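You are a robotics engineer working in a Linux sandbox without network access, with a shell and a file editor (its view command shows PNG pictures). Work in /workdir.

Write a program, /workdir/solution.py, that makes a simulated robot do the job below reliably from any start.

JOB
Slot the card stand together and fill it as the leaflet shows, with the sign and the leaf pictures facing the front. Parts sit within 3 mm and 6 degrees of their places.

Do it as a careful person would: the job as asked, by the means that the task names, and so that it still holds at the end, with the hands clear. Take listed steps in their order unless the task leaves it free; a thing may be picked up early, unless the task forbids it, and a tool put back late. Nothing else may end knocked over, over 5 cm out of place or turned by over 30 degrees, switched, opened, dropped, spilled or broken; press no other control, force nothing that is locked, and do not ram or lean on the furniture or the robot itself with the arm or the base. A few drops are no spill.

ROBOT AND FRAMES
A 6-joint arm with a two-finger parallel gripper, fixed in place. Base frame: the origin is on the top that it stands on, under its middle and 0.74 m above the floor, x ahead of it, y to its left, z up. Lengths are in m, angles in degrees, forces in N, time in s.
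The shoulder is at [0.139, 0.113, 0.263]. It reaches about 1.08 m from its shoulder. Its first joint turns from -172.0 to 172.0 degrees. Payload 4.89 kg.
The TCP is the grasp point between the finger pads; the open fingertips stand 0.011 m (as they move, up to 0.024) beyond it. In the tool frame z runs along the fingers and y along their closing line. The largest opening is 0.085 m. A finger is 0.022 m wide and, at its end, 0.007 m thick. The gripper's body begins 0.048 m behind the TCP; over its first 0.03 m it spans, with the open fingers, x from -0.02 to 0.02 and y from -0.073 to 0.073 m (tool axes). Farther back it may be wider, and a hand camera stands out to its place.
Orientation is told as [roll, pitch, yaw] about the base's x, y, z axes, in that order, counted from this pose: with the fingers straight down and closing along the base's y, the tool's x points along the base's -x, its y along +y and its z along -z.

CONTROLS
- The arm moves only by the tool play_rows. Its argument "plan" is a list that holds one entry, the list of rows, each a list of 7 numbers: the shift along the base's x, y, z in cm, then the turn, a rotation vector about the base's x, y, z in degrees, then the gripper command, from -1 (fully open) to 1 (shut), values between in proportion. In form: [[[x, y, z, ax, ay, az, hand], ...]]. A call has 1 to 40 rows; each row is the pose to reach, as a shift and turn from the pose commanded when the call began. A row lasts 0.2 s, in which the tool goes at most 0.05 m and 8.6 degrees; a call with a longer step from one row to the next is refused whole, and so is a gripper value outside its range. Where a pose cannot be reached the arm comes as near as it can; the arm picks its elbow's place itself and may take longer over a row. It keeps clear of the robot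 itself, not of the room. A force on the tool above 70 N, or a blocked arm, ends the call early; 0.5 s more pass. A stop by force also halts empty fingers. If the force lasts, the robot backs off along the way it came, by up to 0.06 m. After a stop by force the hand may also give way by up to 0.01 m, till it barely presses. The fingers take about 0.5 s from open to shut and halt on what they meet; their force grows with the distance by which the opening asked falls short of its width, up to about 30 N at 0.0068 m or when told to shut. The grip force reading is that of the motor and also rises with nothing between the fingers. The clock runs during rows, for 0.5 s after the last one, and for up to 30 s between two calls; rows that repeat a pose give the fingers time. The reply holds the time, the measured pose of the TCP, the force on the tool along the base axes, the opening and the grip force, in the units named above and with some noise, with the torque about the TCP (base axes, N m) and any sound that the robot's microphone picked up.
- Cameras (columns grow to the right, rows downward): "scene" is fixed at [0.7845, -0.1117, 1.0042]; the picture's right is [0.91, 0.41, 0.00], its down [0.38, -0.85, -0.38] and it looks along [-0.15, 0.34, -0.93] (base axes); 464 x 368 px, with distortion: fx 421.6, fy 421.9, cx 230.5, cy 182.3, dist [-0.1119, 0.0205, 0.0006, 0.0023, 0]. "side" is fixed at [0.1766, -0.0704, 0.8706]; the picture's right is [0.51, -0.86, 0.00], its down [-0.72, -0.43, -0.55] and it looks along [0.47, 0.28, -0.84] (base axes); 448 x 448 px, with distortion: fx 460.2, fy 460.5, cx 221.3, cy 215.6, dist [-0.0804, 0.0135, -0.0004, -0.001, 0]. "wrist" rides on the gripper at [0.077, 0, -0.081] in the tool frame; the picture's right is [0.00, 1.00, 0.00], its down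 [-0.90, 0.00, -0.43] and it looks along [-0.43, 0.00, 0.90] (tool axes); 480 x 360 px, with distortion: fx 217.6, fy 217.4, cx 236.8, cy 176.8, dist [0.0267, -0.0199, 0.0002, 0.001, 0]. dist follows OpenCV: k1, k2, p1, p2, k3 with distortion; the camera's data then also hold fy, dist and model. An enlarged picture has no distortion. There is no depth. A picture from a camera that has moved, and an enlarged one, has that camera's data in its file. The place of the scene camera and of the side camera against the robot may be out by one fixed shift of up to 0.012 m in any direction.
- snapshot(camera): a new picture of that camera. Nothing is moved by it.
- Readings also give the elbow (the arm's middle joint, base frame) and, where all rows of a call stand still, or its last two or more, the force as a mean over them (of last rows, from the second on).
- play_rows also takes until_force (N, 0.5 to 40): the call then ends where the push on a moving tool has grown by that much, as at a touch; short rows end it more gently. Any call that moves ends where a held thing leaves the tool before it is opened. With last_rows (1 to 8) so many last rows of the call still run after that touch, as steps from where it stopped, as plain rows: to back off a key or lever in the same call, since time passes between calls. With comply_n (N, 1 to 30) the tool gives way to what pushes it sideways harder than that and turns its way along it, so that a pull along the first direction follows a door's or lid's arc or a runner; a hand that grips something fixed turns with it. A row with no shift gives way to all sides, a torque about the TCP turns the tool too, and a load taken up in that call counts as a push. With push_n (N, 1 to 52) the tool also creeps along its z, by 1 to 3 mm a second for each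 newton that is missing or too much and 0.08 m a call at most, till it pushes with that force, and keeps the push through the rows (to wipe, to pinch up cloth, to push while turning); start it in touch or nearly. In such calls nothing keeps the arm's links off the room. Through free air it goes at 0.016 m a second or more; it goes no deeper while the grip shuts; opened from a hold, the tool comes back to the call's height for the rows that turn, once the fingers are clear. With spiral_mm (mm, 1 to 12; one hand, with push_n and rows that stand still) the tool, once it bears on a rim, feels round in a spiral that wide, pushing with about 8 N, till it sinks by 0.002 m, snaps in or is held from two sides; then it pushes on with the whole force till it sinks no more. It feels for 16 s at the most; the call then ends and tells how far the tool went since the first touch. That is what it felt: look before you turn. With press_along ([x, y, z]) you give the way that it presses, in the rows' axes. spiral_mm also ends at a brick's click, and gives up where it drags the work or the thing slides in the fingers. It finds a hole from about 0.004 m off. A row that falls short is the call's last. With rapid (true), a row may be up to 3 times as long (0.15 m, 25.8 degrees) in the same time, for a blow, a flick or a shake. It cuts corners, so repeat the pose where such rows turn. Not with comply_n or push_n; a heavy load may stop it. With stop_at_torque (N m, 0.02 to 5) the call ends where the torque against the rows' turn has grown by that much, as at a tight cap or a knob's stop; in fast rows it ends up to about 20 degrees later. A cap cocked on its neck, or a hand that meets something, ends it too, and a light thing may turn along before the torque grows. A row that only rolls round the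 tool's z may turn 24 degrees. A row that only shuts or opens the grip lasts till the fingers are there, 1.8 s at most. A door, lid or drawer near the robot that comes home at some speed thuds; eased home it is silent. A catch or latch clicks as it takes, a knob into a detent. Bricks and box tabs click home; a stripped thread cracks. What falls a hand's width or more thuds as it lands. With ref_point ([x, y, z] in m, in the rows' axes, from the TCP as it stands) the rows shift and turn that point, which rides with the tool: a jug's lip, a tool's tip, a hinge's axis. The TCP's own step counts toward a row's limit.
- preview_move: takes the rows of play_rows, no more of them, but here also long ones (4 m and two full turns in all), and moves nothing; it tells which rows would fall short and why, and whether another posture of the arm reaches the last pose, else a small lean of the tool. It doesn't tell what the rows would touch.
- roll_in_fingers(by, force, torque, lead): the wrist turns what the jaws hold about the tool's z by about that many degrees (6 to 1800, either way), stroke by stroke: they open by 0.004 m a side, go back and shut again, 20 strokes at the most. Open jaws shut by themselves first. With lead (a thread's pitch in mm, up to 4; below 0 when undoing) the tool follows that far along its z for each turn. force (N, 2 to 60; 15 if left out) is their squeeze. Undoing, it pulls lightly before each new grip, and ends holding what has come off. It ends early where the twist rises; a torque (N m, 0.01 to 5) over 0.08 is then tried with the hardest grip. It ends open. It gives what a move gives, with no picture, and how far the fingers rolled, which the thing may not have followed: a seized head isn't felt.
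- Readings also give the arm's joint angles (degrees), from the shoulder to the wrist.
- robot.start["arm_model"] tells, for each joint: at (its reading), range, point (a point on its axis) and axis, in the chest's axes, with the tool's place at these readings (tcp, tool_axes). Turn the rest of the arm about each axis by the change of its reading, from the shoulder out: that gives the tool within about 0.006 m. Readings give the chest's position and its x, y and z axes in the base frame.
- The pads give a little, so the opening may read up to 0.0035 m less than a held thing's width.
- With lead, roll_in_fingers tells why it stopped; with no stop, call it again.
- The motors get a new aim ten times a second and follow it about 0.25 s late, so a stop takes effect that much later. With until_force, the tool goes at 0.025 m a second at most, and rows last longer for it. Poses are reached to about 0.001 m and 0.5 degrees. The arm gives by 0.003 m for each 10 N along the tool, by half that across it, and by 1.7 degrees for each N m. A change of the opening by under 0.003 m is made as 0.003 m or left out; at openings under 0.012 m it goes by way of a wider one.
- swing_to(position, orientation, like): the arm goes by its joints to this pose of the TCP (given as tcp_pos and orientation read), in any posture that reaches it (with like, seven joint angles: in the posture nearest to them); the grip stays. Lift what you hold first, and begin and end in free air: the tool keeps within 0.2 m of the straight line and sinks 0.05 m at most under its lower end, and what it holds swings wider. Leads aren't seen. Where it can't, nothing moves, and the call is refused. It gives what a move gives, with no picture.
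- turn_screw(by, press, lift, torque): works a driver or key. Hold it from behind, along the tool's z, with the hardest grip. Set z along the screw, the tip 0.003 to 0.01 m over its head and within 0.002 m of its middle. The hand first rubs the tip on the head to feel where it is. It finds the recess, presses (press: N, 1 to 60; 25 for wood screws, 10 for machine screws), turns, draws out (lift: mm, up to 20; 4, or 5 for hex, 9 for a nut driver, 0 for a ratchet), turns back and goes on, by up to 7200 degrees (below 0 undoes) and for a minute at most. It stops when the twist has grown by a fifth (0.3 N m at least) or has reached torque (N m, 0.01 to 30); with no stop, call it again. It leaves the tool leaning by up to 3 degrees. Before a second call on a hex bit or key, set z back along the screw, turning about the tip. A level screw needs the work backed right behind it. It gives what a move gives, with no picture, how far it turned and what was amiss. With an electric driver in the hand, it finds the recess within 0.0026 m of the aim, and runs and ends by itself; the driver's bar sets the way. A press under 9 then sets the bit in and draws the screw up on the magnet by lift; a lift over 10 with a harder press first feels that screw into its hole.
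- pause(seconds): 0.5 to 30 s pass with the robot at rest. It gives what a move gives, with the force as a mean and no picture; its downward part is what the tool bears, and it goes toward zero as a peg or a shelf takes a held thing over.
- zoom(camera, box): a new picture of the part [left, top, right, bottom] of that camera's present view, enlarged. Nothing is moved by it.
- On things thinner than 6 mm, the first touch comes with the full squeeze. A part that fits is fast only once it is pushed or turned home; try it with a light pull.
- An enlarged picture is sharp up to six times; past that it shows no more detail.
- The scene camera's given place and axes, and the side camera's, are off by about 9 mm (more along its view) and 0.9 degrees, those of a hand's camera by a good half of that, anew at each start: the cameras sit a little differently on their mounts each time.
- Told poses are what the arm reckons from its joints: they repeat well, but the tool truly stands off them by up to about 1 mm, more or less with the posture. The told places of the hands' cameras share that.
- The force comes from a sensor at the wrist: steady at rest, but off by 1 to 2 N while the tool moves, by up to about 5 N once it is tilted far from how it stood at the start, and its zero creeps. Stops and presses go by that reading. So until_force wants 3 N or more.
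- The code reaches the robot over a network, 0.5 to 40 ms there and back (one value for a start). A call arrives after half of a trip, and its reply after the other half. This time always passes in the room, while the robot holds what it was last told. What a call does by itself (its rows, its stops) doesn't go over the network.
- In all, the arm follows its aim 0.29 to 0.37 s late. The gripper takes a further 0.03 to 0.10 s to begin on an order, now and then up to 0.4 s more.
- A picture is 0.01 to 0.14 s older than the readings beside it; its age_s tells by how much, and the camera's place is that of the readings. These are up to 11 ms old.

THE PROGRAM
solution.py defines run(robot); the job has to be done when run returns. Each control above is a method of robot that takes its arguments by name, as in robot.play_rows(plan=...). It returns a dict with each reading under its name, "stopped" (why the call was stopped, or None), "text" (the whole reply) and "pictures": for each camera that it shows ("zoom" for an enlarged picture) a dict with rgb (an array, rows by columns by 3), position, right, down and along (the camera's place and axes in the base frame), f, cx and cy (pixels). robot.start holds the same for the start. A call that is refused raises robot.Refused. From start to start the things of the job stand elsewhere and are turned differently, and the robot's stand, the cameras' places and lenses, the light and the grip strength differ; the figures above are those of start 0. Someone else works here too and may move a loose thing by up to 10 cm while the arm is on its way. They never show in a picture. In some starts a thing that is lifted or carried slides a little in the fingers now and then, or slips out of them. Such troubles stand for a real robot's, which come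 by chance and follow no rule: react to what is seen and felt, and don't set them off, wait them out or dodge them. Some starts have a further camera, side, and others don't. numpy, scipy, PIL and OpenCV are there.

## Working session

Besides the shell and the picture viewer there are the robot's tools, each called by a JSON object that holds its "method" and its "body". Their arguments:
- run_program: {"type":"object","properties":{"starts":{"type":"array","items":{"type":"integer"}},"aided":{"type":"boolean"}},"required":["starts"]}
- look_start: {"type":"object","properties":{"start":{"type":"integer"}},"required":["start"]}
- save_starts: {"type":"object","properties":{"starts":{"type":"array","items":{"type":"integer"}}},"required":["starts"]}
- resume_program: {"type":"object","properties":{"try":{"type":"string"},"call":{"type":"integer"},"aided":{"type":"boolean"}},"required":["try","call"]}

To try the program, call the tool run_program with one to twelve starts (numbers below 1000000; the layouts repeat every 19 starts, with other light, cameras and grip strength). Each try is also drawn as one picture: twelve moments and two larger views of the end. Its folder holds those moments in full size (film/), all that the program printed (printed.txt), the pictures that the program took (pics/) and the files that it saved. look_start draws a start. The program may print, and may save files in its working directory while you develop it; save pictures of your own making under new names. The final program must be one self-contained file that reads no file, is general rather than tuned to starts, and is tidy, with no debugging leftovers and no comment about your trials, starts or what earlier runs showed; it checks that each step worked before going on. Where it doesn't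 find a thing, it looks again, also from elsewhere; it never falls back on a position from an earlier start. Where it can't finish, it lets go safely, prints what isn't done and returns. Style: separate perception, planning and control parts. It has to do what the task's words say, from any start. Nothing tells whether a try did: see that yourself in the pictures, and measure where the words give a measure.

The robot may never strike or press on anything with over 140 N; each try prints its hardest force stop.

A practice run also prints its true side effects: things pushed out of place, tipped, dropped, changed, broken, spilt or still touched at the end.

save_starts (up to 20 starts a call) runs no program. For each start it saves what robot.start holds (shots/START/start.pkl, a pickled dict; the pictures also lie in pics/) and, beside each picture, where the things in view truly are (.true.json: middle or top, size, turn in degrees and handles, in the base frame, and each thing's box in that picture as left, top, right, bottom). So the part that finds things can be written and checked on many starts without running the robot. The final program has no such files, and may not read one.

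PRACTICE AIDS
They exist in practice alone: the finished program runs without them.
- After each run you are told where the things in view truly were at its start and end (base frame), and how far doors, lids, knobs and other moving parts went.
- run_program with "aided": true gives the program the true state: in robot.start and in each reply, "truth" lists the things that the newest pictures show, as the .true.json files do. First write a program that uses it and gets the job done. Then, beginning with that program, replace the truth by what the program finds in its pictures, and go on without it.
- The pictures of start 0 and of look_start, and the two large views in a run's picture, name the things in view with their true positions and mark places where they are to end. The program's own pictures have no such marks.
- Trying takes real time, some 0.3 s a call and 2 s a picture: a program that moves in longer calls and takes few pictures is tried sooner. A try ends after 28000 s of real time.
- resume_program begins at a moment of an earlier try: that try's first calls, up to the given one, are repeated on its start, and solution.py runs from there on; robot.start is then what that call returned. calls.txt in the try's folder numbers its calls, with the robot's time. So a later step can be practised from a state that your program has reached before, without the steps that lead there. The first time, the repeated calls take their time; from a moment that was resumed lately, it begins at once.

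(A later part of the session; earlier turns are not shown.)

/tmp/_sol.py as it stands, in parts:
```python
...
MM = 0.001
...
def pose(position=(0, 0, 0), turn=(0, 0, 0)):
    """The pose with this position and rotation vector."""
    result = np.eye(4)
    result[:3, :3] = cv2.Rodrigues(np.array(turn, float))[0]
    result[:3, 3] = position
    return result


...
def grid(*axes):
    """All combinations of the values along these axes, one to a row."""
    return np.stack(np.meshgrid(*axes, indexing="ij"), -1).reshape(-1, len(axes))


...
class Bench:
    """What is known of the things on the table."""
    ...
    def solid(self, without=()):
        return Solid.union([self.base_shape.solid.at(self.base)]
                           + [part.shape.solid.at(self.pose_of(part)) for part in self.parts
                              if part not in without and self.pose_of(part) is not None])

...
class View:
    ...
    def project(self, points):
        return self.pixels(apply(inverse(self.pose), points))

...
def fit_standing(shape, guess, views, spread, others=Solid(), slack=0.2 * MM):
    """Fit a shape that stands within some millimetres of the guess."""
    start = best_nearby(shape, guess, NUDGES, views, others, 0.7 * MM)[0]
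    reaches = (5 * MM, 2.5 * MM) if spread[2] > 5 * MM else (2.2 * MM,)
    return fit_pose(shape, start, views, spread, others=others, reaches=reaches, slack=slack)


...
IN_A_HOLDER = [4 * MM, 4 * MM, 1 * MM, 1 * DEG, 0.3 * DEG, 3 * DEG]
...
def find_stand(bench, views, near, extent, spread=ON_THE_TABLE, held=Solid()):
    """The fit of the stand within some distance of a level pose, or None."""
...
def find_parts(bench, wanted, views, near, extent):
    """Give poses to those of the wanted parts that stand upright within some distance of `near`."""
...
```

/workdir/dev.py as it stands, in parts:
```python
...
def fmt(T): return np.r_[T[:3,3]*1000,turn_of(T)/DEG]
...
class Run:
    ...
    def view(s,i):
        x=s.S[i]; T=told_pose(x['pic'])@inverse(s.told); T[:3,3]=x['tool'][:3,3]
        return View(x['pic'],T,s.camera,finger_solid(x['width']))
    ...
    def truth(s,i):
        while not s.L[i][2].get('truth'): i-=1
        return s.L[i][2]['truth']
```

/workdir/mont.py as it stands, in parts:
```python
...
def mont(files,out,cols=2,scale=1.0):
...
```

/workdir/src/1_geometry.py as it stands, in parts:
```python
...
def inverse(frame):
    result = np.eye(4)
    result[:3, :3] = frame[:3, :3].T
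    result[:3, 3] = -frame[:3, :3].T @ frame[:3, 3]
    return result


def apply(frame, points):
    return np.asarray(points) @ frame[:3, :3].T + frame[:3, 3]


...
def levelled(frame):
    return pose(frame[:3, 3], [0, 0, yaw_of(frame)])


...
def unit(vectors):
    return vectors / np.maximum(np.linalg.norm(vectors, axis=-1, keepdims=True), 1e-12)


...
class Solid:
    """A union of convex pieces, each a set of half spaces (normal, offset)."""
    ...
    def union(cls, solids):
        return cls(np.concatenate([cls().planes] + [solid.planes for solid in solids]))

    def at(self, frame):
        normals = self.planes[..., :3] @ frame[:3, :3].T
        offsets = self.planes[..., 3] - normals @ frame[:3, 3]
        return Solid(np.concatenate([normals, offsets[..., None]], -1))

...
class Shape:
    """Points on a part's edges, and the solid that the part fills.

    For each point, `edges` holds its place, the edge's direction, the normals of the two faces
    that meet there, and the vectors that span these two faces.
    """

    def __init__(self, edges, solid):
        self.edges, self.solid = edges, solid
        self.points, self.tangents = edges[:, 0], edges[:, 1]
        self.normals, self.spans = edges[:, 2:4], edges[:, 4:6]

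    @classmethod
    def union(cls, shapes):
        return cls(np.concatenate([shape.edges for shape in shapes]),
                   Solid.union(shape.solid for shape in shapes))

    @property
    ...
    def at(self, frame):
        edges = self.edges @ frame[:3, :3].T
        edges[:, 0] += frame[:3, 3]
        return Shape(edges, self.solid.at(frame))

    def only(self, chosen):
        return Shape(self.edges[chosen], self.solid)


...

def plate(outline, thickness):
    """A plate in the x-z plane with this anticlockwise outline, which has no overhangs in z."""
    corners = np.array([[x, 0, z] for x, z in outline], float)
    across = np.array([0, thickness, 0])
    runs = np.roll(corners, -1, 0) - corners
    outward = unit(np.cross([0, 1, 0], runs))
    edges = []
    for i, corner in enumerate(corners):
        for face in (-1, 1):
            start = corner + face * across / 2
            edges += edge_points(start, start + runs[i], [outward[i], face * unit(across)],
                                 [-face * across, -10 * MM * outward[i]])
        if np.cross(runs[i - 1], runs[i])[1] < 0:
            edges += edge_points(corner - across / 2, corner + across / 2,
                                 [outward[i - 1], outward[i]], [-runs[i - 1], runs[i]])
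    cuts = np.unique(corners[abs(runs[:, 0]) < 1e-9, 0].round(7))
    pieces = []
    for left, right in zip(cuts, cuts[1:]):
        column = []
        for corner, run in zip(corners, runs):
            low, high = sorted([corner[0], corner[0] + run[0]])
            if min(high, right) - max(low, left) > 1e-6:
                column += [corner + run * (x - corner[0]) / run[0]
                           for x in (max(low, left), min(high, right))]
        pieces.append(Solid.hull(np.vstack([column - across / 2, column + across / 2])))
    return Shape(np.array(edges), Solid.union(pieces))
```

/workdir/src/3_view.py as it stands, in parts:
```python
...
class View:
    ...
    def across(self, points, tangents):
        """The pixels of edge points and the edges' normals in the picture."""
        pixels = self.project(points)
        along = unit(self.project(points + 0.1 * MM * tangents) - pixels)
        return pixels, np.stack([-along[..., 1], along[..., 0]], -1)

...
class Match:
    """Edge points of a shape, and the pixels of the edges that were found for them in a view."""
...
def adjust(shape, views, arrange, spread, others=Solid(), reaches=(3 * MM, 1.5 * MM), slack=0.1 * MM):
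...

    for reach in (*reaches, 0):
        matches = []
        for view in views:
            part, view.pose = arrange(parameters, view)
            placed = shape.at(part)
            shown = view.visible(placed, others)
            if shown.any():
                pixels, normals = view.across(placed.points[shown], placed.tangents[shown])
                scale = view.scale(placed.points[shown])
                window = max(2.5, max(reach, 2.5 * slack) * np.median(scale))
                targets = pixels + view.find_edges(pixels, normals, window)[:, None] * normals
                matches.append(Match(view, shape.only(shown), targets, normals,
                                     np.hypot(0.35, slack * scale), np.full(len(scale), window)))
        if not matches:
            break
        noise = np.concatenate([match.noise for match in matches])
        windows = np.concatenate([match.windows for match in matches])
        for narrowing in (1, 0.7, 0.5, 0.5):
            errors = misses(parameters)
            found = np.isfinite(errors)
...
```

```bash
cd /workdir; ls runs | tr '\n' ' '; echo; for r in 12 19 20 21 23 25; do echo "== $r"; grep -h "seated" runs/013_start$r/trace.txt; done; sed -n 1,60p runs/013_start20/trace.txt
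```

```text
002_start0 003_start0 004_start0 005_start0 006_start0 007_start1 007_start11 007_start14 007_start2 007_start3 007_start5 008_start0 009_start0 010_start1 010_start2 010_start3 010_start4 010_start5 010_start6 010_start7 010_start8 011_start10 011_start12 011_start13 011_start15 011_start16 011_start17 011_start18 011_start5 011_start7 011_start9 012_start9 013_start12 013_start13 013_start15 013_start19 013_start20 013_start21 013_start22 013_start23 013_start24 013_start25 
== 12
[62]     fit fit_seated 0.90/192/20
[62]     fit fit_seated 0.88/184/18
[62]     fit fit_seated 0.73/154/12
[62]     fit fit_seated 0.75/149/12
[62]   seated 0.90/192/20 [-0.89 -0.55  0.71 -0.    0.25  0.01]
[86]     fit fit_seated 0.92/191/20
[86]     fit fit_seated 0.83/175/16
[86]     fit fit_seated 0.77/162/15
[86]     fit fit_seated 0.79/159/14
[86]   seated 0.92/191/20 [ 0.6   0.6   1.16  0.14  0.39 -0.18]
[107]     fit fit_seated 0.99/67/15
[107]     fit fit_seated 0.90/66/15
[107]     fit fit_seated 0.89/65/12
[107]     fit fit_seated 0.96/68/11
[107]   seated 0.99/67/15 [ 0.18 -0.71  0.27 -0.01 -0.02 -0.08]
[128]     fit fit_seated 0.98/70/17
[128]     fit fit_seated 0.94/68/15
[128]     fit fit_seated 0.92/68/12
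[128]     fit fit_seated 0.86/64/8
[128]   seated 0.98/70/17 [ 0.41 -0.3   0.01 -0.06 -0.12 -0.01]
[149]     fit fit_seated 0.97/65/15
[149]     fit fit_seated 0.85/65/12
[149]     fit fit_seated 0.88/66/10
[149]     fit fit_seated 0.85/63/8
[149]   seated 0.97/65/15 [ 0.08  0.13 -0.16 -0.07 -0.12 -0.1 ]
[174]     fit fit_seated 0.98/66/15
[174]     fit fit_seated 0.96/64/14
[174]     fit fit_seated 0.95/63/12
[174]     fit fit_seated 0.94/62/8
[174]   seated 0.98/66/15 [ 0.18  0.55 -0.11 -0.   -0.11  0.02]
[197]     fit fit_seated 0.61/50/4
[197]     fit fit_seated 0.62/51/4
[197]     fit fit_seated 0.61/50/3
[197]     fit fit_seated 0.62/51/3
[197]   seated 0.61/50/4 [-2.79  0.41  0.    0.01 -0.02 -0.01]
[218]     fit fit_seated 1.00/104/24
[218]     fit fit_seated 0.99/103/19
[218]     fit fit_seated 0.88/96/12
[218]     fit fit_seated 0.76/84/7
[218]   seated 1.00/104/24 [-0.21 -0.72 -0.99 -0.42 -0.12 -0.55]
[256]     fit fit_seated 1.00/104/24
[256]     fit fit_seated 0.91/100/16
[256]     fit fit_seated 0.98/101/15
[256]     fit fit_seated 0.81/86/14
[256]   seated 1.00/104/24 [ 0.28 -0.76 -0.98 -0.2  -0.08  0.24]
[277]     fit fit_seated 1.00/86/24
[277]     fit fit_seated 0.99/85/18
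[277]     fit fit_seated 0.80/79/12
[277]     fit fit_seated 0.87/81/9
[277]   seated 1.00/86/24 [-0.64  0.14 -1.05 -0.2   0.03 -0.48]
[296]     fit fit_seated 1.00/104/23
[296]     fit fit_seated 0.89/96/10
[296]     fit fit_seated 0.81/87/9
[296]     fit fit_seated 0.75/80/8
[296]   seated 1.00/104/23 [-0.41 -0.22 -1.53 -0.29 -0.12 -0.27]
== 19
[94]     fit fit_seated 0.87/103/18
[94]     fit fit_seated 0.79/88/15
[94]     fit fit_seated 0.78/85/14
[94]     fit fit_seated 0.66/131/7
[94]   seated 0.87/103/18 [-1.57 -0.31  1.09 -0.08  0.19  0.07]
[115]     fit fit_seated 0.89/106/21
[115]     fit fit_seated 0.89/106/20
[115]     fit fit_seated 0.74/84/13
[115]     fit fit_seated 0.73/151/10
[115]   seated 0.89/106/21 [-1.98 -0.    1.69 -0.05  0.38  0.06]
[136]     fit fit_seated 0.96/39/16
[136]     fit fit_seated 0.94/38/15
[136]     fit fit_seated 0.94/38/14
[136]     fit fit_seated 0.82/37/11
[136]   seated 0.96/39/16 [ 0.58  0.09 -0.03  0.04 -0.05 -0.25]
[157]     fit fit_seated 0.84/28/9
[157]     fit fit_seated 0.81/27/8
[157]     fit fit_seated 0.76/26/7
[157]     fit fit_seated 0.74/25/6
[157]   seated 0.84/28/9 [ 0.33 -0.02  0.    0.03  0.   -0.07]
[178]     fit fit_seated 0.96/39/15
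[178]     fit fit_seated 0.94/38/14
[178]     fit fit_seated 0.84/35/11
[178]     fit fit_seated 0.82/34/10
[178]   seated 0.96/39/15 [ 0.58 -0.17 -0.07  0.01 -0.07 -0.12]
[199]     fit fit_seated 0.90/36/12
[199]     fit fit_seated 0.82/34/11
[199]     fit fit_seated 0.76/31/9
[199]     fit fit_seated 0.83/26/8
[199]   seated 0.90/36/12 [ 0.23  0.35 -0.1   0.01  0.02 -0.02]
[218]     fit fit_seated 0.91/37/13
[218]     fit fit_seated 0.89/36/12
[218]     fit fit_seated 0.73/54/7
[218]     fit fit_seated 0.76/54/7
[218]   seated 0.91/37/13 [ 0.26  0.14 -0.03  0.08  0.01  0.09]
[239]     fit fit_seated 0.99/103/23
[239]     fit fit_seated 0.98/102/19
[239]     fit fit_seated 0.83/89/15
[239]     fit fit_seated 0.90/99/18
[239]   seated 0.99/103/23 [ 0.33 -0.63 -1.15  0.03 -0.06 -0.48]
[260]     fit fit_seated 1.00/77/25
[260]     fit fit_seated 0.92/73/18
[260]     fit fit_seated 0.89/72/15
[260]     fit fit_seated 0.95/68/18
[260]   seated 1.00/77/25 [ 1.64  0.01 -0.92  0.45  0.01 -0.75]
[279]     fit fit_seated 1.00/76/24
[279]     fit fit_seated 0.97/74/21
[279]     fit fit_seated 0.95/70/19
[279]     fit fit_seated 0.93/71/19
[279]   seated 1.00/76/24 [ 0.77  0.22 -0.98  0.19 -0.01 -0.42]
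[298]     fit fit_seated 1.00/104/24
[298]     fit fit_seated 0.95/101/20
[298]     fit fit_seated 0.92/99/15
[298]     fit fit_seated 0.83/96/11
[298]   seated 1.00/104/24 [ 1.27 -0.61 -0.77 -0.03 -0.06 -0.04]
== 20
[62]     fit fit_seated 0.89/182/19
[62]     fit fit_seated 0.83/173/16
[62]     fit fit_seated 0.77/160/14
[62]     fit fit_seated 0.72/146/11
[62]   seated 0.89/182/19 [-1.86 -0.82  1.02 -0.18  0.49 -0.41]
[83]     fit fit_seated 0.90/110/21
[83]     fit fit_seated 0.88/183/19
[83]     fit fit_seated 0.75/156/12
[83]     fit fit_seated 0.75/152/13
[83]   seated 0.90/110/21 [-0.98 -0.27  0.87 -0.14  0.22 -0.02]
[104]     fit fit_seated 1.00/40/15
[104]     fit fit_seated 0.98/39/14
[104]     fit fit_seated 0.96/39/13
[104]     fit fit_seated 0.84/62/9
[104]   seated 1.00/40/15 [ 0.17  0.3  -0.04  0.03 -0.08  0.28]
[125]     fit fit_seated 0.95/63/14
[125]     fit fit_seated 0.94/62/12
[125]     fit fit_seated 0.98/43/15
[125]     fit fit_seated 0.84/38/11
[125]   seated 0.95/63/14 [ 0.42  0.27 -0.2   0.06 -0.15 -0.2 ]
[146]     fit fit_seated 0.94/38/13
[146]     fit fit_seated 0.96/39/14
[146]     fit fit_seated 0.83/63/11
[146]     fit fit_seated 0.87/39/13
[146]   seated 0.94/38/13 [-0.03  0.09  0.01  0.01 -0.12 -0.18]
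[167]     fit fit_seated 0.96/64/13
[167]     fit fit_seated 0.79/61/10
[167]     fit fit_seated 0.84/64/11
[167]     fit fit_seated 0.81/61/6
[167]   seated 0.96/64/13 [ 0.04  0.4   0.03  0.02 -0.06 -0.24]
[190]     fit fit_seated 0.94/62/12
[190]     fit fit_seated 0.95/63/11
[190]     fit fit_seated 0.80/55/8
[190]     fit fit_seated 0.75/54/5
[190]   seated 0.94/62/12 [-0.03  0.47 -0.13  0.01 -0.14 -0.15]
[211]     fit fit_seated 1.00/104/24
[211]     fit fit_seated 0.95/98/16
[211]     fit fit_seated 0.92/94/13
[211]     fit fit_seated 0.75/83/11
[211]   seated 1.00/104/24 [ 0.53  0.22 -1.32  0.02 -0.13  0.01]
[235]     fit fit_seated 1.00/104/23
[235]     fit fit_seated 0.87/97/16
[235]     fit fit_seated 0.93/95/15
[235]     fit fit_seated 0.76/87/11
[235]   seated 1.00/104/23 [ 1.45 -0.28 -1.64 -0.08 -0.12 -0.18]
[254]     fit fit_seated 1.00/84/21
[254]     fit fit_seated 1.00/84/23
[254]     fit fit_seated 0.99/84/22
[254]     fit fit_seated 0.97/81/19
[254]   seated 1.00/84/21 [ 0.44 -0.57 -0.77  0.1   0.   -0.69]
[273]     fit fit_seated 1.00/104/23
[273]     fit fit_seated 0.86/94/14
[273]     fit fit_seated 0.83/87/14
[273]     fit fit_seated 0.76/85/9
[273]   seated 1.00/104/23 [-0.3  -0.16 -1.43  0.01 -0.15 -0.34]
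== 21
[62]     fit fit_seated 0.91/114/22
[62]     fit fit_seated 0.90/186/21
[62]     fit fit_seated 0.73/154/13
[62]     fit fit_seated 0.73/148/13
[62]   seated 0.91/114/22 [-0.   -0.42  0.43 -0.16 -0.16 -0.05]
[83]     fit fit_seated 0.89/109/20
[83]     fit fit_seated 0.85/94/15
[83]     fit fit_seated 0.77/162/11
[83]     fit fit_seated 0.74/150/11
[83]   seated 0.89/109/20 [-1.65  0.21  1.01 -0.02  0.25  0.1 ]
[104]     fit fit_seated 0.79/30/8
[104]     fit fit_seated 0.80/30/8
[104]     fit fit_seated 0.80/30/8
[104]     fit fit_seated 0.80/30/9
[104]   seated 0.80/30/9 [-4.89  0.48 12.04 -0.02  0.01  0.04]
[125]     fit fit_seated 0.97/31/11
[125]     fit fit_seated 0.94/30/10
[125]     fit fit_seated 0.84/30/9
[125]     fit fit_seated 0.83/50/7
[125]   seated 0.97/31/11 [-0.2   0.21 -0.    0.05 -0.    0.14]
[146]     fit fit_seated 1.00/40/16
[146]     fit fit_seated 0.92/41/15
[146]     fit fit_seated 0.95/41/13
[146]     fit fit_seated 0.96/42/13
[146]   seated 1.00/40/16 [ 0.54 -0.11 -0.02  0.04 -0.09 -0.  ]
[167]     fit fit_seated 0.94/37/13
[167]     fit fit_seated 0.95/41/14
[167]     fit fit_seated 0.90/40/12
[167]     fit fit_seated 0.83/37/10
[167]   seated 0.95/41/14 [-0.47  0.31  0.9   0.07  0.03 -0.07]
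[190]     fit fit_seated 0.88/34/10
[190]     fit fit_seated 0.96/42/14
[190]     fit fit_seated 0.84/36/10
[190]     fit fit_seated 0.75/33/6
[190]   seated 0.96/42/14 [ 0.17 -0.1   1.34  0.05  0.01  0.11]
[211]     fit fit_seated 1.00/104/25
[211]     fit fit_seated 1.00/104/19
[211]     fit fit_seated 0.86/86/14
[211]     fit fit_seated 0.84/89/11
[211]   seated 1.00/104/25 [-0.01  0.12 -1.24 -0.03 -0.04  0.  ]
[237]     fit fit_seated 1.00/104/24
[237]     fit fit_seated 0.95/101/17
[237]     fit fit_seated 0.89/98/12
[237]     fit fit_seated 0.82/93/11
[237]   seated 1.00/104/24 [-0.34  0.32 -1.17  0.08 -0.07  0.39]
[258]     fit fit_seated 1.00/62/16
[258]     fit fit_seated 0.99/61/14
[258]     fit fit_seated 0.97/59/14
[258]     fit fit_seated 0.94/56/12
[258]   seated 1.00/62/16 [-1.57  0.24 -0.85  0.04  0.06 -0.29]
[277]     fit fit_seated 1.00/104/23
[277]     fit fit_seated 0.98/102/19
[277]     fit fit_seated 0.83/87/15
[277]     fit fit_seated 0.83/89/14
[277]   seated 1.00/104/23 [ 0.53 -0.41 -0.61 -0.03 -0.02 -0.74]
== 23
[42]     fit fit_seated 0.88/180/21
[42]     fit fit_seated 0.83/173/17
[42]     fit fit_seated 0.75/157/13
[42]     fit fit_seated 0.77/156/11
[42]   seated 0.88/180/21 [-1.38 -0.26  0.74 -0.06  0.48 -0.01]
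[63]     fit fit_seated 0.83/172/19
[63]     fit fit_seated 0.84/178/17
[63]     fit fit_seated 0.76/162/14
[63]     fit fit_seated 0.75/150/11
[63]   seated 0.83/172/19 [-1.14 -0.3   1.15 -0.13  0.27 -0.22]
[84]     fit fit_seated 0.97/65/15
[84]     fit fit_seated 0.98/66/15
[84]     fit fit_seated 0.99/67/14
[84]     fit fit_seated 0.99/71/14
[84]   seated 0.97/65/15 [ 0.49  0.12  0.19  0.01  0.03 -0.01]
[105]     fit fit_seated 0.97/65/15
[105]     fit fit_seated 0.95/63/14
[105]     fit fit_seated 0.96/68/14
[105]     fit fit_seated 0.95/66/12
[105]   seated 0.97/65/15 [ 0.03  0.58  0.05  0.04 -0.09 -0.1 ]
[126]     fit fit_seated 0.99/67/16
[126]     fit fit_seated 0.97/65/14
[126]     fit fit_seated 0.93/67/12
[126]     fit fit_seated 0.96/68/12
[126]   seated 0.99/67/16 [ 0.01 -0.25  0.08 -0.06 -0.06 -0.  ]
[147]     fit fit_seated 0.99/67/15
[147]     fit fit_seated 0.95/63/14
[147]     fit fit_seated 0.96/64/12
[147]     fit fit_seated 0.83/63/7
[147]   seated 0.99/67/15 [ 0.19 -0.22 -0.06  0.03 -0.06 -0.03]
[166]     fit fit_seated 0.63/52/4
[166]     fit fit_seated 0.90/58/12
[166]     fit fit_seated 0.85/53/9
[166]     fit fit_seated 0.62/49/4
[166]   seated 0.90/58/12 [-0.21 -0.19  3.8  -0.06 -0.12 -0.22]
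[187]     fit fit_seated 1.00/104/24
[187]     fit fit_seated 1.00/104/18
[187]     fit fit_seated 0.90/99/13
[187]     fit fit_seated 0.67/75/5
[187]   seated 1.00/104/24 [-0.97 -0.35 -1.14 -0.06 -0.03 -0.06]
[208]     fit fit_seated 1.00/71/21
[208]     fit fit_seated 0.89/67/14
[208]     fit fit_seated 0.79/64/9
[208]     fit fit_seated 0.67/53/10
[208]   seated 1.00/71/21 [-1.61 -0.65 -1.14 -0.14  0.07 -0.14]
[229]     fit fit_seated 1.00/68/20
[229]     fit fit_seated 0.99/67/14
[229]     fit fit_seated 0.90/63/12
[229]     fit fit_seated 0.77/51/9
[229]   seated 1.00/68/20 [-1.63 -0.15 -1.31 -0.14  0.06 -0.29]
[248]     fit fit_seated 1.00/104/20
[248]     fit fit_seated 0.98/102/20
[248]     fit fit_seated 0.87/95/14
[248]     fit fit_seated 0.69/79/7
[248]   seated 1.00/104/20 [-0.47  0.22 -0.01  0.02 -0.22 -0.08]
== 25
[42]     fit fit_seated 0.89/181/19
[42]     fit fit_seated 0.79/164/15
[42]     fit fit_seated 0.74/155/13
[42]     fit fit_seated 0.77/161/13
[42]   seated 0.89/181/19 [-1.39 -0.1   0.72 -0.02  0.31 -0.02]
[63]     fit fit_seated 0.87/177/20
[63]     fit fit_seated 0.82/171/16
[63]     fit fit_seated 0.75/157/13
[63]     fit fit_seated 0.77/158/13
[63]   seated 0.87/177/20 [-1.02 -0.4   0.82 -0.1   0.27 -0.25]
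[84]     fit fit_seated 0.99/67/14
[84]     fit fit_seated 1.00/68/14
[84]     fit fit_seated 1.00/68/13
[84]     fit fit_seated 0.95/69/11
[84]   seated 0.99/67/14 [ 0.3   0.27  0.17 -0.12  0.11 -0.01]
[105]     fit fit_seated 0.98/66/15
[105]     fit fit_seated 0.97/65/14
[105]     fit fit_seated 0.97/65/13
[105]     fit fit_seated 0.84/62/9
[105]   seated 0.98/66/15 [-0.04 -0.13  0.14  0.02  0.    0.02]
[126]     fit fit_seated 0.97/65/15
[126]     fit fit_seated 0.99/67/15
[126]     fit fit_seated 0.98/66/14
[126]     fit fit_seated 0.87/65/8
[126]   seated 0.97/65/15 [-0.17 -0.13  0.13 -0.01 -0.01  0.24]
[147]     fit fit_seated 0.97/65/14
[147]     fit fit_seated 0.96/64/14
[147]     fit fit_seated 0.98/66/13
[147]     fit fit_seated 0.94/62/10
[147]   seated 0.97/65/14 [-0.07 -0.06  0.13 -0.06 -0.05 -0.03]
[166]     fit fit_seated 0.98/66/15
[166]     fit fit_seated 0.97/65/14
[166]     fit fit_seated 0.97/65/12
[166]     fit fit_seated 0.85/53/8
[166]   seated 0.98/66/15 [-0.21 -0.22 -0.13  0.07 -0.03 -0.34]
[187]     fit fit_seated 1.00/104/24
[187]     fit fit_seated 0.95/102/19
[187]     fit fit_seated 0.99/103/15
[187]     fit fit_seated 0.68/70/9
[187]   seated 1.00/104/24 [-2.4  -0.68 -1.16 -0.55  0.01 -0.16]
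[208]     fit fit_seated 1.00/75/24
[208]     fit fit_seated 0.90/71/17
[208]     fit fit_seated 0.99/74/15
[208]     fit fit_seated 0.82/61/11
[208]   seated 1.00/75/24 [-0.39  0.35 -1.03 -0.06  0.03 -0.16]
[229]     fit fit_seated 1.00/67/19
[229]     fit fit_seated 0.99/66/16
[229]     fit fit_seated 0.94/61/10
[229]     fit fit_seated 0.88/62/13
[229]   seated 1.00/67/19 [-1.77 -0.76 -1.1  -0.03  0.06 -0.22]
[248]     fit fit_seated 1.00/104/24
[248]     fit fit_seated 0.98/103/19
[248]     fit fit_seated 0.87/97/13
[248]     fit fit_seated 0.76/82/10
[248]   seated 1.00/104/24 [ 0.3  -0.2  -1.19 -0.03 -0.04 -0.33]
[3]   stand 0.15 1.00/180/16 [13.28 22.28  0.27  0.13  0.11 -0.07]
[5]   stand 0.04 1.00/188/19 [0.11 0.75 1.45 0.18 0.28 0.  ]
[7]   stand 0.04 1.00/188/19 [-1.57  0.53  0.04  0.16  0.26  0.1 ]
[9]   stand 0.04 1.00/188/19 [ 3.48 -0.62  0.07 -0.34  0.26  0.08]
[11]   stand 0.04 1.00/172/19 [ 3.52  1.73  1.45 -0.35  0.32 -0.05]
[13]   stand 0.04 1.00/188/19 [ 0.51 -0.98  0.12 -0.19  0.39  0.05]
[13] calibrate [ 76.2   3.9 -76.9] [759.43 229.74   8.32   0.     0.    -0.59] 1.00/924/16
[17] find_parts [('rig', -135, -26, 90), ('lef', -189, -26, 90), ('sig', -295, -151, 0), ('pla', -294, -31, 0), ('pla', -294, -91, 0), ('pla', -294, 28, 0)]
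[21] find_parts [('red', 305, -91, 0), ('yel', 166, 40, 0), ('gre', 166, -91, 0), ('pur', 306, 38, 1)]
[25] find_parts []
[29] find_parts []
[33] find_parts []
[37] find_parts []
[41] find_parts []
[41] == right stepped side [10.  0. 82.] 0
[43]     fit pick 0.92/111/20
[48]   picked w 0.0059 [-0.07 -0.08 -0.19 -0.04  0.45 -0.06]
[50]   stand 0 0.98/138/18 [ 0.16  0.56  0.05 -0.02  0.01  0.03]
[53]   held 0.90/92/21 2 [ 1.87  0.23 -0.64  0.01 -0.66 -0.52]
[54]   stand 0 0.99/143/18 [-0.25 -0.11 -0.34 -0.   -0.   -0.02]
[59]   insert 5 [-0.33 -1.    0.39 -0.19 -0.17 -0.24] [0.8, 0.0, 0.6]
[62]     fit fit_seated 0.89/182/19
[62]     fit fit_seated 0.83/173/16
[62]     fit fit_seated 0.77/160/14
[62]     fit fit_seated 0.72/146/11
[62]   seated 0.89/182/19 [-1.86 -0.82  1.02 -0.18  0.49 -0.41]
[62] == left stepped side [10.  0. 82.] 0
[64]     fit pick 0.92/112/22
[69]   picked w 0.0059 [-0.47 -0.16  0.86 -0.22  0.32 -0.09]
[71]   stand 0 0.93/314/23 [ 0.73 -0.73  0.14  0.05  0.04 -0.21]
[74]   held 0.86/131/18 2 [ 1.74  0.31 -1.06  0.02 -0.76 -0.61]
[75]   stand 0 0.93/264/23 [-0.14 -0.25 -0.22  0.01  0.04 -0.04]
[80]   insert 5 [ 0.27 -0.31  0.7  -0.18 -0.13  0.02] [0.6, -0.1, 1.1]
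[83]     fit fit_seated 0.90/110/21
[83]     fit fit_seated 0.88/183/19
[83]     fit fit_seated 0.75/156/12
[83]     fit fit_seated 0.75/152/13
[83]   seated 0.90/110/21 [-0.98 -0.27  0.87 -0.14  0.22 -0.02]
[83] == sign rail [ 0.  0. 64.] 0
[85]     fit pick 1.00/40/15
[90]   picked w 0.0059 [ 0.64 -0.03 -0.16  0.01 -0.32  0.18]
[92]   stand 0 0.96/492/24 [ 0.86  0.63  0.24 -0.19 -0.16  0.06]
[95]   held 0.95/40/21 2 [-0.13  0.16 -0.49 -0.   -0.14 -0.61]
[96]   stand 0 0.98/471/25 [-0.7  -0.04  0.07 -0.21 -0.13  0.02]
[101]   insert 5 [-0.2   0.32  0.79 -0.2   0.16  0.25] [0.1, 0.3, 1.1]
[104]     fit fit_seated 1.00/40/15
[104]     fit fit_seated 0.98/39/14
[104]     fit fit_seated 0.96/39/13
[104]     fit fit_seated 0.84/62/9
[104]   seated 1.00/40/15 [ 0.17  0.3  -0.04  0.03 -0.08  0.28]
[104] == plain rail 1 [ 0.  0. 64.] 0
[106]     fit pick 1.00/40/16
[111]   picked w 0.0059 [-0.68  0.5  -0.07 -0.02 -0.17  0.12]
[113]   stand 0 0.95/565/23 [ 0.19 -0.47  0.38 -0.17 -0.17  0.02]
[116]   held 0.94/29/15 2 [ 0.13  0.15 -1.07 -0.01 -0.11 -0.59]
[117]   stand 0 0.95/508/22 [-0.35  0.37 -0.21 -0.17 -0.19 -0.01]
[122]   insert 5 [ 0.64  0.58  0.21  0.09 -0.06 -0.25] [0.3, 0.1, 0.8]
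[125]     fit fit_seated 0.95/63/14
[125]     fit fit_seated 0.94/62/12
[125]     fit fit_seated 0.98/43/15
```

```bash
cd /workdir; cat t22.py; cat x1.py; cat mont.py; python - <<'E'
from dev import *
R=Run('013_start20'); 
for t in R.truth(len(R.L)-1): print(t)
print(R.L[0][2].keys())
print(R.L[30][2].keys()); print(R.L[30][2]['text'][:1500])
E
```

```text
from dev import *
ims=[]
for run in ('013_start19','013_start24'):
    R=Run(run); b=Bench(); b.base=R.base; p=b.parts[3]; vs=[R.view(15),R.view(17)]; near=b.base@pose([-.24,-.02,0])
    g=search_ground(p.exposed,['wood'],vs,[near],(.2,.2),ALL_ROUND[abs(ALL_ROUND)<=np.pi/2],12)
    print([fmt(inverse(b.base)@x)[[0,1,5]].round().astype(int).tolist() for x in g])
    T=b.base@pv([-295,92,0,0,0,0]); f=fit_standing(p.exposed,T,vs,IN_A_HOLDER,b.solid(),p.rounding); print(fmt(inverse(b.base)@f.pose),f.support,f.count)
    ims+=[overlay(v,p.exposed.at(f.pose),scale=1.3) for v in vs]
mont(ims,'pics/o.png',2)

def run(robot):
    arm=Arm(robot); arm.opening=0
    seat=raised(arm.tool,-9.65*MM)
    def show(tag): 
        d=(arm.tool-seat)[:3,3]*1000; print(tag,d.round(1),arm.reading['force'],arm.reading['moment'],(arm.reading['stopped'] or '')[:90])
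    def approach(dx,dy=0):
        g=shifted(seat,[dx*MM,dy*MM,0]); 
        arm.move(raised(arm.tool,3*MM),step=3*MM); arm.move(raised(g,16*MM),step=4*MM); arm.move(raised(g,14*MM)); return g
    for dx in (0,-.5,-1,-1.5,-2,-1,0,.5,1,1.5,2):
        g=approach(dx); arm.move(raised(g,-3*MM),step=2*MM,until_force=5); show(f'plain {dx}')
    for dx in (0,1.5,-2.5):
        g=approach(dx); arm.move(raised(g,-3*MM),step=2*MM,until_force=5); show(f'plain {dx}')
        arm.play([arm.tool]*3,push_n=10); show('  push10')
        arm.play([arm.tool]*3,push_n=10,spiral_mm=3); show('  spiral'); print(arm.reading['text'].split('chest axes')[1][60:])
import sys,cv2,numpy as np
def mont(files,out,cols=2,scale=1.0):
    ims=[cv2.imread(f) if isinstance(f,str) else f for f in files]
    ims=[cv2.resize(i,None,fx=scale,fy=scale,interpolation=cv2.INTER_CUBIC if scale>1 else cv2.INTER_AREA) for i in ims]
    h=max(i.shape[0] for i in ims); w=max(i.shape[1] for i in ims)
    rows=(len(ims)+cols-1)//cols
    M=np.zeros((rows*h,cols*w,3),np.uint8)
    for k,i in enumerate(ims):
        M[k//cols*h:k//cols*h+i.shape[0],k%cols*w:k%cols*w+i.shape[1]]=i
    cv2.imwrite(out,M)
if __name__=='__main__':
    mont(sys.argv[4:],sys.argv[1],int(sys.argv[2]),float(sys.argv[3]))
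{'name': 'stand base', 'centre': [0.761, 0.23, 0.024], 'size': [0.16, 0.163, 0.03], 'yaw': 0.0, 'tilt': 0, 'foot_top_z': [0.009, 0.039]}
{'name': 'stepped side', 'centre': [0.797, 0.237, 0.094], 'size': [0.006, 0.13, 0.132], 'yaw': 0.0, 'tilt': 0, 'foot_top_z': [0.028, 0.16]}
{'name': 'stepped side', 'centre': [0.725, 0.238, 0.094], 'size': [0.006, 0.13, 0.132], 'yaw': 0.0, 'tilt': 0, 'foot_top_z': [0.028, 0.16]}
{'name': 'sign rail', 'centre': [0.76, 0.184, 0.07], 'size': [0.136, 0.006, 0.06], 'yaw': 0.0, 'tilt': 0, 'foot_top_z': [0.04, 0.1]}
{'name': 'plain rail', 'centre': [0.761, 0.236, 0.11], 'size': [0.136, 0.006, 0.06], 'yaw': 0.0, 'tilt': 0, 'foot_top_z': [0.08, 0.14]}
{'name': 'plain rail', 'centre': [0.761, 0.21, 0.09], 'size': [0.136, 0.006, 0.06], 'yaw': 0.0, 'tilt': 0, 'foot_top_z': [0.06, 0.12]}
{'name': 'plain rail', 'centre': [0.761, 0.262, 0.13], 'size': [0.136, 0.006, 0.06], 'yaw': 0.0, 'tilt': 0, 'foot_top_z': [0.1, 0.16]}
{'name': 'plain rail', 'centre': [0.761, 0.288, 0.15], 'size': [0.136, 0.006, 0.06], 'yaw': 0.0, 'tilt': 0, 'foot_top_z': [0.12, 0.18]}
{'name': 'red card box', 'centre': [0.76, 0.198, 0.119], 'size': [0.108, 0.015, 0.078], 'yaw': 0.0, 'tilt': 0, 'foot_top_z': [0.08, 0.158]}
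{'name': 'yellow card box', 'centre': [0.761, 0.223, 0.139], 'size': [0.108, 0.015, 0.078], 'yaw': 0.0, 'tilt': 0, 'foot_top_z': [0.1, 0.178]}
{'name': 'green card box', 'centre': [0.762, 0.248, 0.159], 'size': [0.108, 0.015, 0.078], 'yaw': -1.0, 'tilt': 0, 'foot_top_z': [0.12, 0.198]}
{'name': 'purple card box', 'centre': [0.76, 0.275, 0.179], 'size': [0.108, 0.015, 0.078], 'yaw': 0.0, 'tilt': 0, 'foot_top_z': [0.14, 0.218]}
dict_keys(['stopped', 'text', 'clock', 'tcp_pos', 'orientation', 'force', 'moment', 'width', 'finger_force', 'joint angles', 'elbow', 'chest position', 'chest axes', 'truth', 'pictures', 'arm_model'])
dict_keys(['stopped', 'text', 'clock', 'tcp_pos', 'orientation', 'force', 'mean force', 'moment', 'width', 'finger_force', 'joint angles', 'elbow', "joints allow a turn about the tool's z of", 'chest position', 'chest axes', 'truth', 'pictures'])
clock: 75.1
tcp_pos: [1.0435, 0.1127, 0.259]
orientation: [-0.1, -32.1, 44.3]
force: [1.2, 0.4, -0.5]
mean force: [1.35, 0.58, 0.01]
moment: [-0.01, 0.12, 0.04]
width: 0.0851
finger_force: 0.0
joint angles: [-7.1, 69.0, 0.0, 19.2, 109.6, 65.5, -46.7]
elbow: [0.4549, -0.042, 0.4151]
joints allow a turn about the tool's z of: [220.0, -120.0]
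chest position: [0.0001, -0.0, 0.2631]
chest axes: [[1.0, 0.0, 0.0], [0.0, 1.0, 0.0], [0.0, 0.0, 1.0]]
```

```bash
cd /workdir; python - <<'E'
import re
s=open('src/1_geometry.py').read()
s=s.replace('''    that meet there, and the vectors that span these two faces.
    """

    def __init__(self, edges, solid):
        self.edges, self.solid = edges, solid
''','''    that meet there, and the vectors that span these two faces. The edges are rounded by `radius`.
    """

    def __init__(self, edges, solid, radius=0.0):
        self.edges, self.solid, self.radius = edges, solid, radius
''')
s=s.replace('''        return Shape(edges, self.solid.at(frame))

    def only(self, chosen):
        return Shape(self.edges[chosen], self.solid)
''','''        return Shape(edges, self.solid.at(frame), self.radius)

    def only(self, chosen):
        return Shape(self.edges[chosen], self.solid, self.radius)

    def seen_from(self, eye):
        """The shape with its points moved to where the rounded edges show from there."""
        corner = self.normals.sum(1)
        sight = eye - self.points
        grazing = unit(np.cross(self.tangents, sight))
        grazing *= np.sign((grazing * corner).sum(1))[:, None]
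        crease = (np.einsum("nfk,nk->nf", self.normals, sight) > 0).all(1)
        edges = self.edges.copy()
        edges[:, 0] += self.radius * (np.where(crease[:, None], unit(corner), grazing) - corner)
        return Shape(edges, self.solid)
''')
s=s.replace("def plate(outline, thickness):","def plate(outline, thickness, radius=0.0):").replace("return Shape(np.array(edges), Solid.union(pieces))","return Shape(np.array(edges), Solid.union(pieces), radius)")
open('src/1_geometry.py','w').write(s)
s=open('src/3_view.py').read()
s=s.replace('''                pixels, normals = view.across(placed.points[shown], placed.tangents[shown])
                scale = view.scale(placed.points[shown])
''','''                edges = shape.only(shown).seen_from(apply(inverse(part), view.eye))
                placed = edges.at(part)
                pixels, normals = view.across(placed.points, placed.tangents)
                scale = view.scale(placed.points)
''').replace("matches.append(Match(view, shape.only(shown), targets, normals,","matches.append(Match(view, edges, targets, normals,")
open('src/3_view.py','w').write(s)
E
cat > t26.py <<'E'
from dev import *
import re
rows={}
for run in ('013_start20','013_start21','013_start23','013_start25'):
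    R=Run(run); b=Bench(); b.base=R.base
    idx=[int(m) for m in re.findall(r'\[(\d+)\]   seated',R.trace)]
    for k,(p,i) in enumerate(zip(b.parts,idx)):
        v=R.view(i); seat=b.base@p.seat
        # stand pose from the last sighting before
        j=max(int(m) for m in re.findall(r'\[(\d+)\]   stand 0',R.trace) if int(m)<i)
        f=find_stand(b,[R.view(j)],b.base,0)
        if f: b.base=levelled(f.pose)
        seat=b.base@p.seat
        if not p.slotted or k<2:
            for r in (0,.5,1,1.5,2,2.5):
                p.shape.radius=r*MM
                g=fit_standing(p.shape,seat,[v],IN_A_HOLDER,b.solid(without=[p]),.2*MM)
                rows.setdefault((p.slotted,r),[]).append(np.r_[fmt(inverse(seat)@g.pose),g.support*100,g.merit])
            p.shape.radius=0
        b.placed.append(p)
for k,v in rows.items(): print(k,np.mean(v,0),np.std(v,0)[:3])
E
python t26.py
```

```text
(np.True_, 0) [-1.15 -0.31  0.85 -0.11  0.23 -0.1  89.55 20.89] [0.52 0.32 0.23]
(np.True_, 0.5) [-0.67 -0.31  0.73 -0.1   0.04 -0.09 92.13 21.26] [0.24 0.29 0.21]
(np.True_, 1) [-0.38 -0.34  0.92 -0.11 -0.2  -0.1  88.59 18.95] [0.18 0.26 0.29]
(np.True_, 1.5) [-0.31 -0.38  0.23 -0.11 -0.3  -0.1  81.46 16.87] [0.48 0.26 0.43]
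(np.True_, 2) [-1.15 -0.41 -0.03 -0.12 -0.08 -0.1  83.69 16.56] [0.86 0.25 0.68]
(np.True_, 2.5) [-1.57 -0.43  0.2  -0.15 -0.15 -0.12 86.61 18.11] [0.88 0.27 0.47]
(np.False_, 0) [-0.35 -0.19 -1.46 -0.07 -0.05 -0.19 98.04 19.35] [1.07 0.4  0.27]
(np.False_, 0.5) [-0.54 -0.17 -1.08 -0.05 -0.08 -0.18 98.14 19.65] [1.03 0.42 0.28]
(np.False_, 1) [-0.73 -0.17 -0.7  -0.05 -0.11 -0.18 98.25 19.92] [0.99 0.44 0.3 ]
(np.False_, 1.5) [-0.93 -0.18 -0.32 -0.06 -0.14 -0.17 98.55 19.93] [0.96 0.48 0.31]
(np.False_, 2) [-1.13 -0.17  0.07 -0.05 -0.16 -0.17 98.58 19.98] [0.93 0.47 0.32]
(np.False_, 2.5) [-1.32 -0.18  0.45 -0.06 -0.19 -0.17 98.68 19.67] [0.91 0.49 0.34]
```

```bash
cd /workdir; cat > t27.py <<'E'
from dev import *
import re
rows={}
for run in ('013_start20','013_start21','013_start23','013_start25'):
    R=Run(run); b=Bench(); b.base=R.base
    find_parts(b,b.parts,[R.view(15),R.view(17)],b.base@pose([-.24,-.02,0]),.2)
    find_parts(b,b.parts[7:],[R.view(19),R.view(21)],b.base@pose([.24,-.02,0]),.2)
    idx=[int(m) for m in re.findall(r'\[(\d+)\]     fit pick',R.trace)]
    for k,(p,i) in enumerate(zip(b.parts,idx)):
        if p.pose is None: continue
        vs=[R.view(i)]+([R.view(15),R.view(17)] if k<7 else [R.view(19),R.view(21)])
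        for r in (0,.5,1,1.5,2,2.5) if k>6 else (0,.3,.6,.9):
            p.shape.radius=r*MM
            g=fit_standing(p.exposed,p.pose,vs,IN_A_HOLDER,b.solid(without=b.parts[:k+1]),.2*MM)
            h=fit_standing(p.exposed,p.pose,vs[:1],IN_A_HOLDER,b.solid(without=b.parts[:k+1]),.2*MM)
            rows.setdefault((0 if k<2 else 1 if k<7 else 2,r),[]).append(np.r_[(g.pose-b.base)[2,3]*1000,fmt(inverse(g.pose)@h.pose)[:3],g.support*100,g.merit,h.merit])
        p.shape.radius=0
for k,v in sorted(rows.items()): print(k,np.mean(v,0),np.std(v,0)[:4])
E
python t27.py
```

```text
(0, 0) [ 0.01 -0.67 -0.2   0.6  86.34 15.68 19.82] [0.56 0.6  0.2  0.6 ]
(0, 0.3) [ 0.09 -0.39 -0.32  0.45 87.6  15.91 20.19] [0.59 0.51 0.21 0.49]
(0, 0.6) [ 0.17 -0.22 -0.35  0.47 88.71 15.47 19.55] [0.59 0.49 0.23 0.46]
(0, 0.9) [ 0.28  0.04 -0.48  0.45 86.16 14.13 18.51] [0.58 0.4  0.21 0.42]
(1, 0) [ 0.38 -0.8  -0.04  0.21 90.09 17.93 13.77] [0.55 1.75 0.47 0.41]
(1, 0.3) [ 0.53 -0.85  0.04  0.06 90.19 17.64 13.4 ] [0.58 1.72 0.5  0.47]
(1, 0.6) [ 0.7  -0.92  0.15 -0.1  89.49 16.41 12.78] [0.6  1.72 0.54 0.5 ]
(1, 0.9) [ 0.85 -0.87  0.25 -0.24 87.76 14.83 12.1 ] [0.62 1.65 0.59 0.5 ]
(2, 0) [-1.03  0.25 -0.2  -0.5  87.76 14.77 20.86] [0.7  0.49 0.5  0.49]
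(2, 0.5) [-0.8   0.08 -0.13 -0.31 88.59 16.39 21.52] [0.66 0.48 0.48 0.46]
(2, 1) [-0.55 -0.08 -0.05 -0.15 89.69 17.35 21.86] [0.61 0.49 0.49 0.42]
(2, 1.5) [-0.32 -0.23  0.03  0.04 89.68 17.19 21.89] [0.59 0.52 0.52 0.44]
(2, 2) [-0.08 -0.37  0.09  0.21 89.1  16.04 21.61] [0.56 0.56 0.58 0.43]
(2, 2.5) [ 0.16 -0.51  0.14  0.36 87.38 14.31 20.98] [0.54 0.63 0.69 0.43]
```

```bash
cd /workdir; cat > t28.py <<'E'
from dev import *
ims=[]
for run in ('013_start20','013_start23'):
    R=Run(run); b=Bench(); b.base=R.base
    vs=[R.view(19),R.view(21)]
    find_parts(b,b.parts[7:],vs,b.base@pose([.24,-.02,0]),.2)
    for p in b.parts[7:]:
        g=grid(np.arange(82,-4,-.4),[-7.5],np.arange(-58,58,.4))[:,::-1]*MM
        px=vs[0].project(apply(p.pose,g)).reshape(215,-1,2).astype(np.float32)
        im=cv2.remap(vs[0].rgb[:,:,::-1].copy(),px,None,cv2.INTER_CUBIC)
        for x in range(-50,51,10): cv2.line(im,(int((x+58)/.4),0),(int((x+58)/.4),6),(255,255,255))
        for z in range(0,81,10): cv2.line(im,(0,int((82-z)/.4)),(6,int((82-z)/.4)),(255,255,255))
        ims.append(im)
mont(ims,'pics/o.png',4)
E
python t28.py
```

```text
(no output)
```

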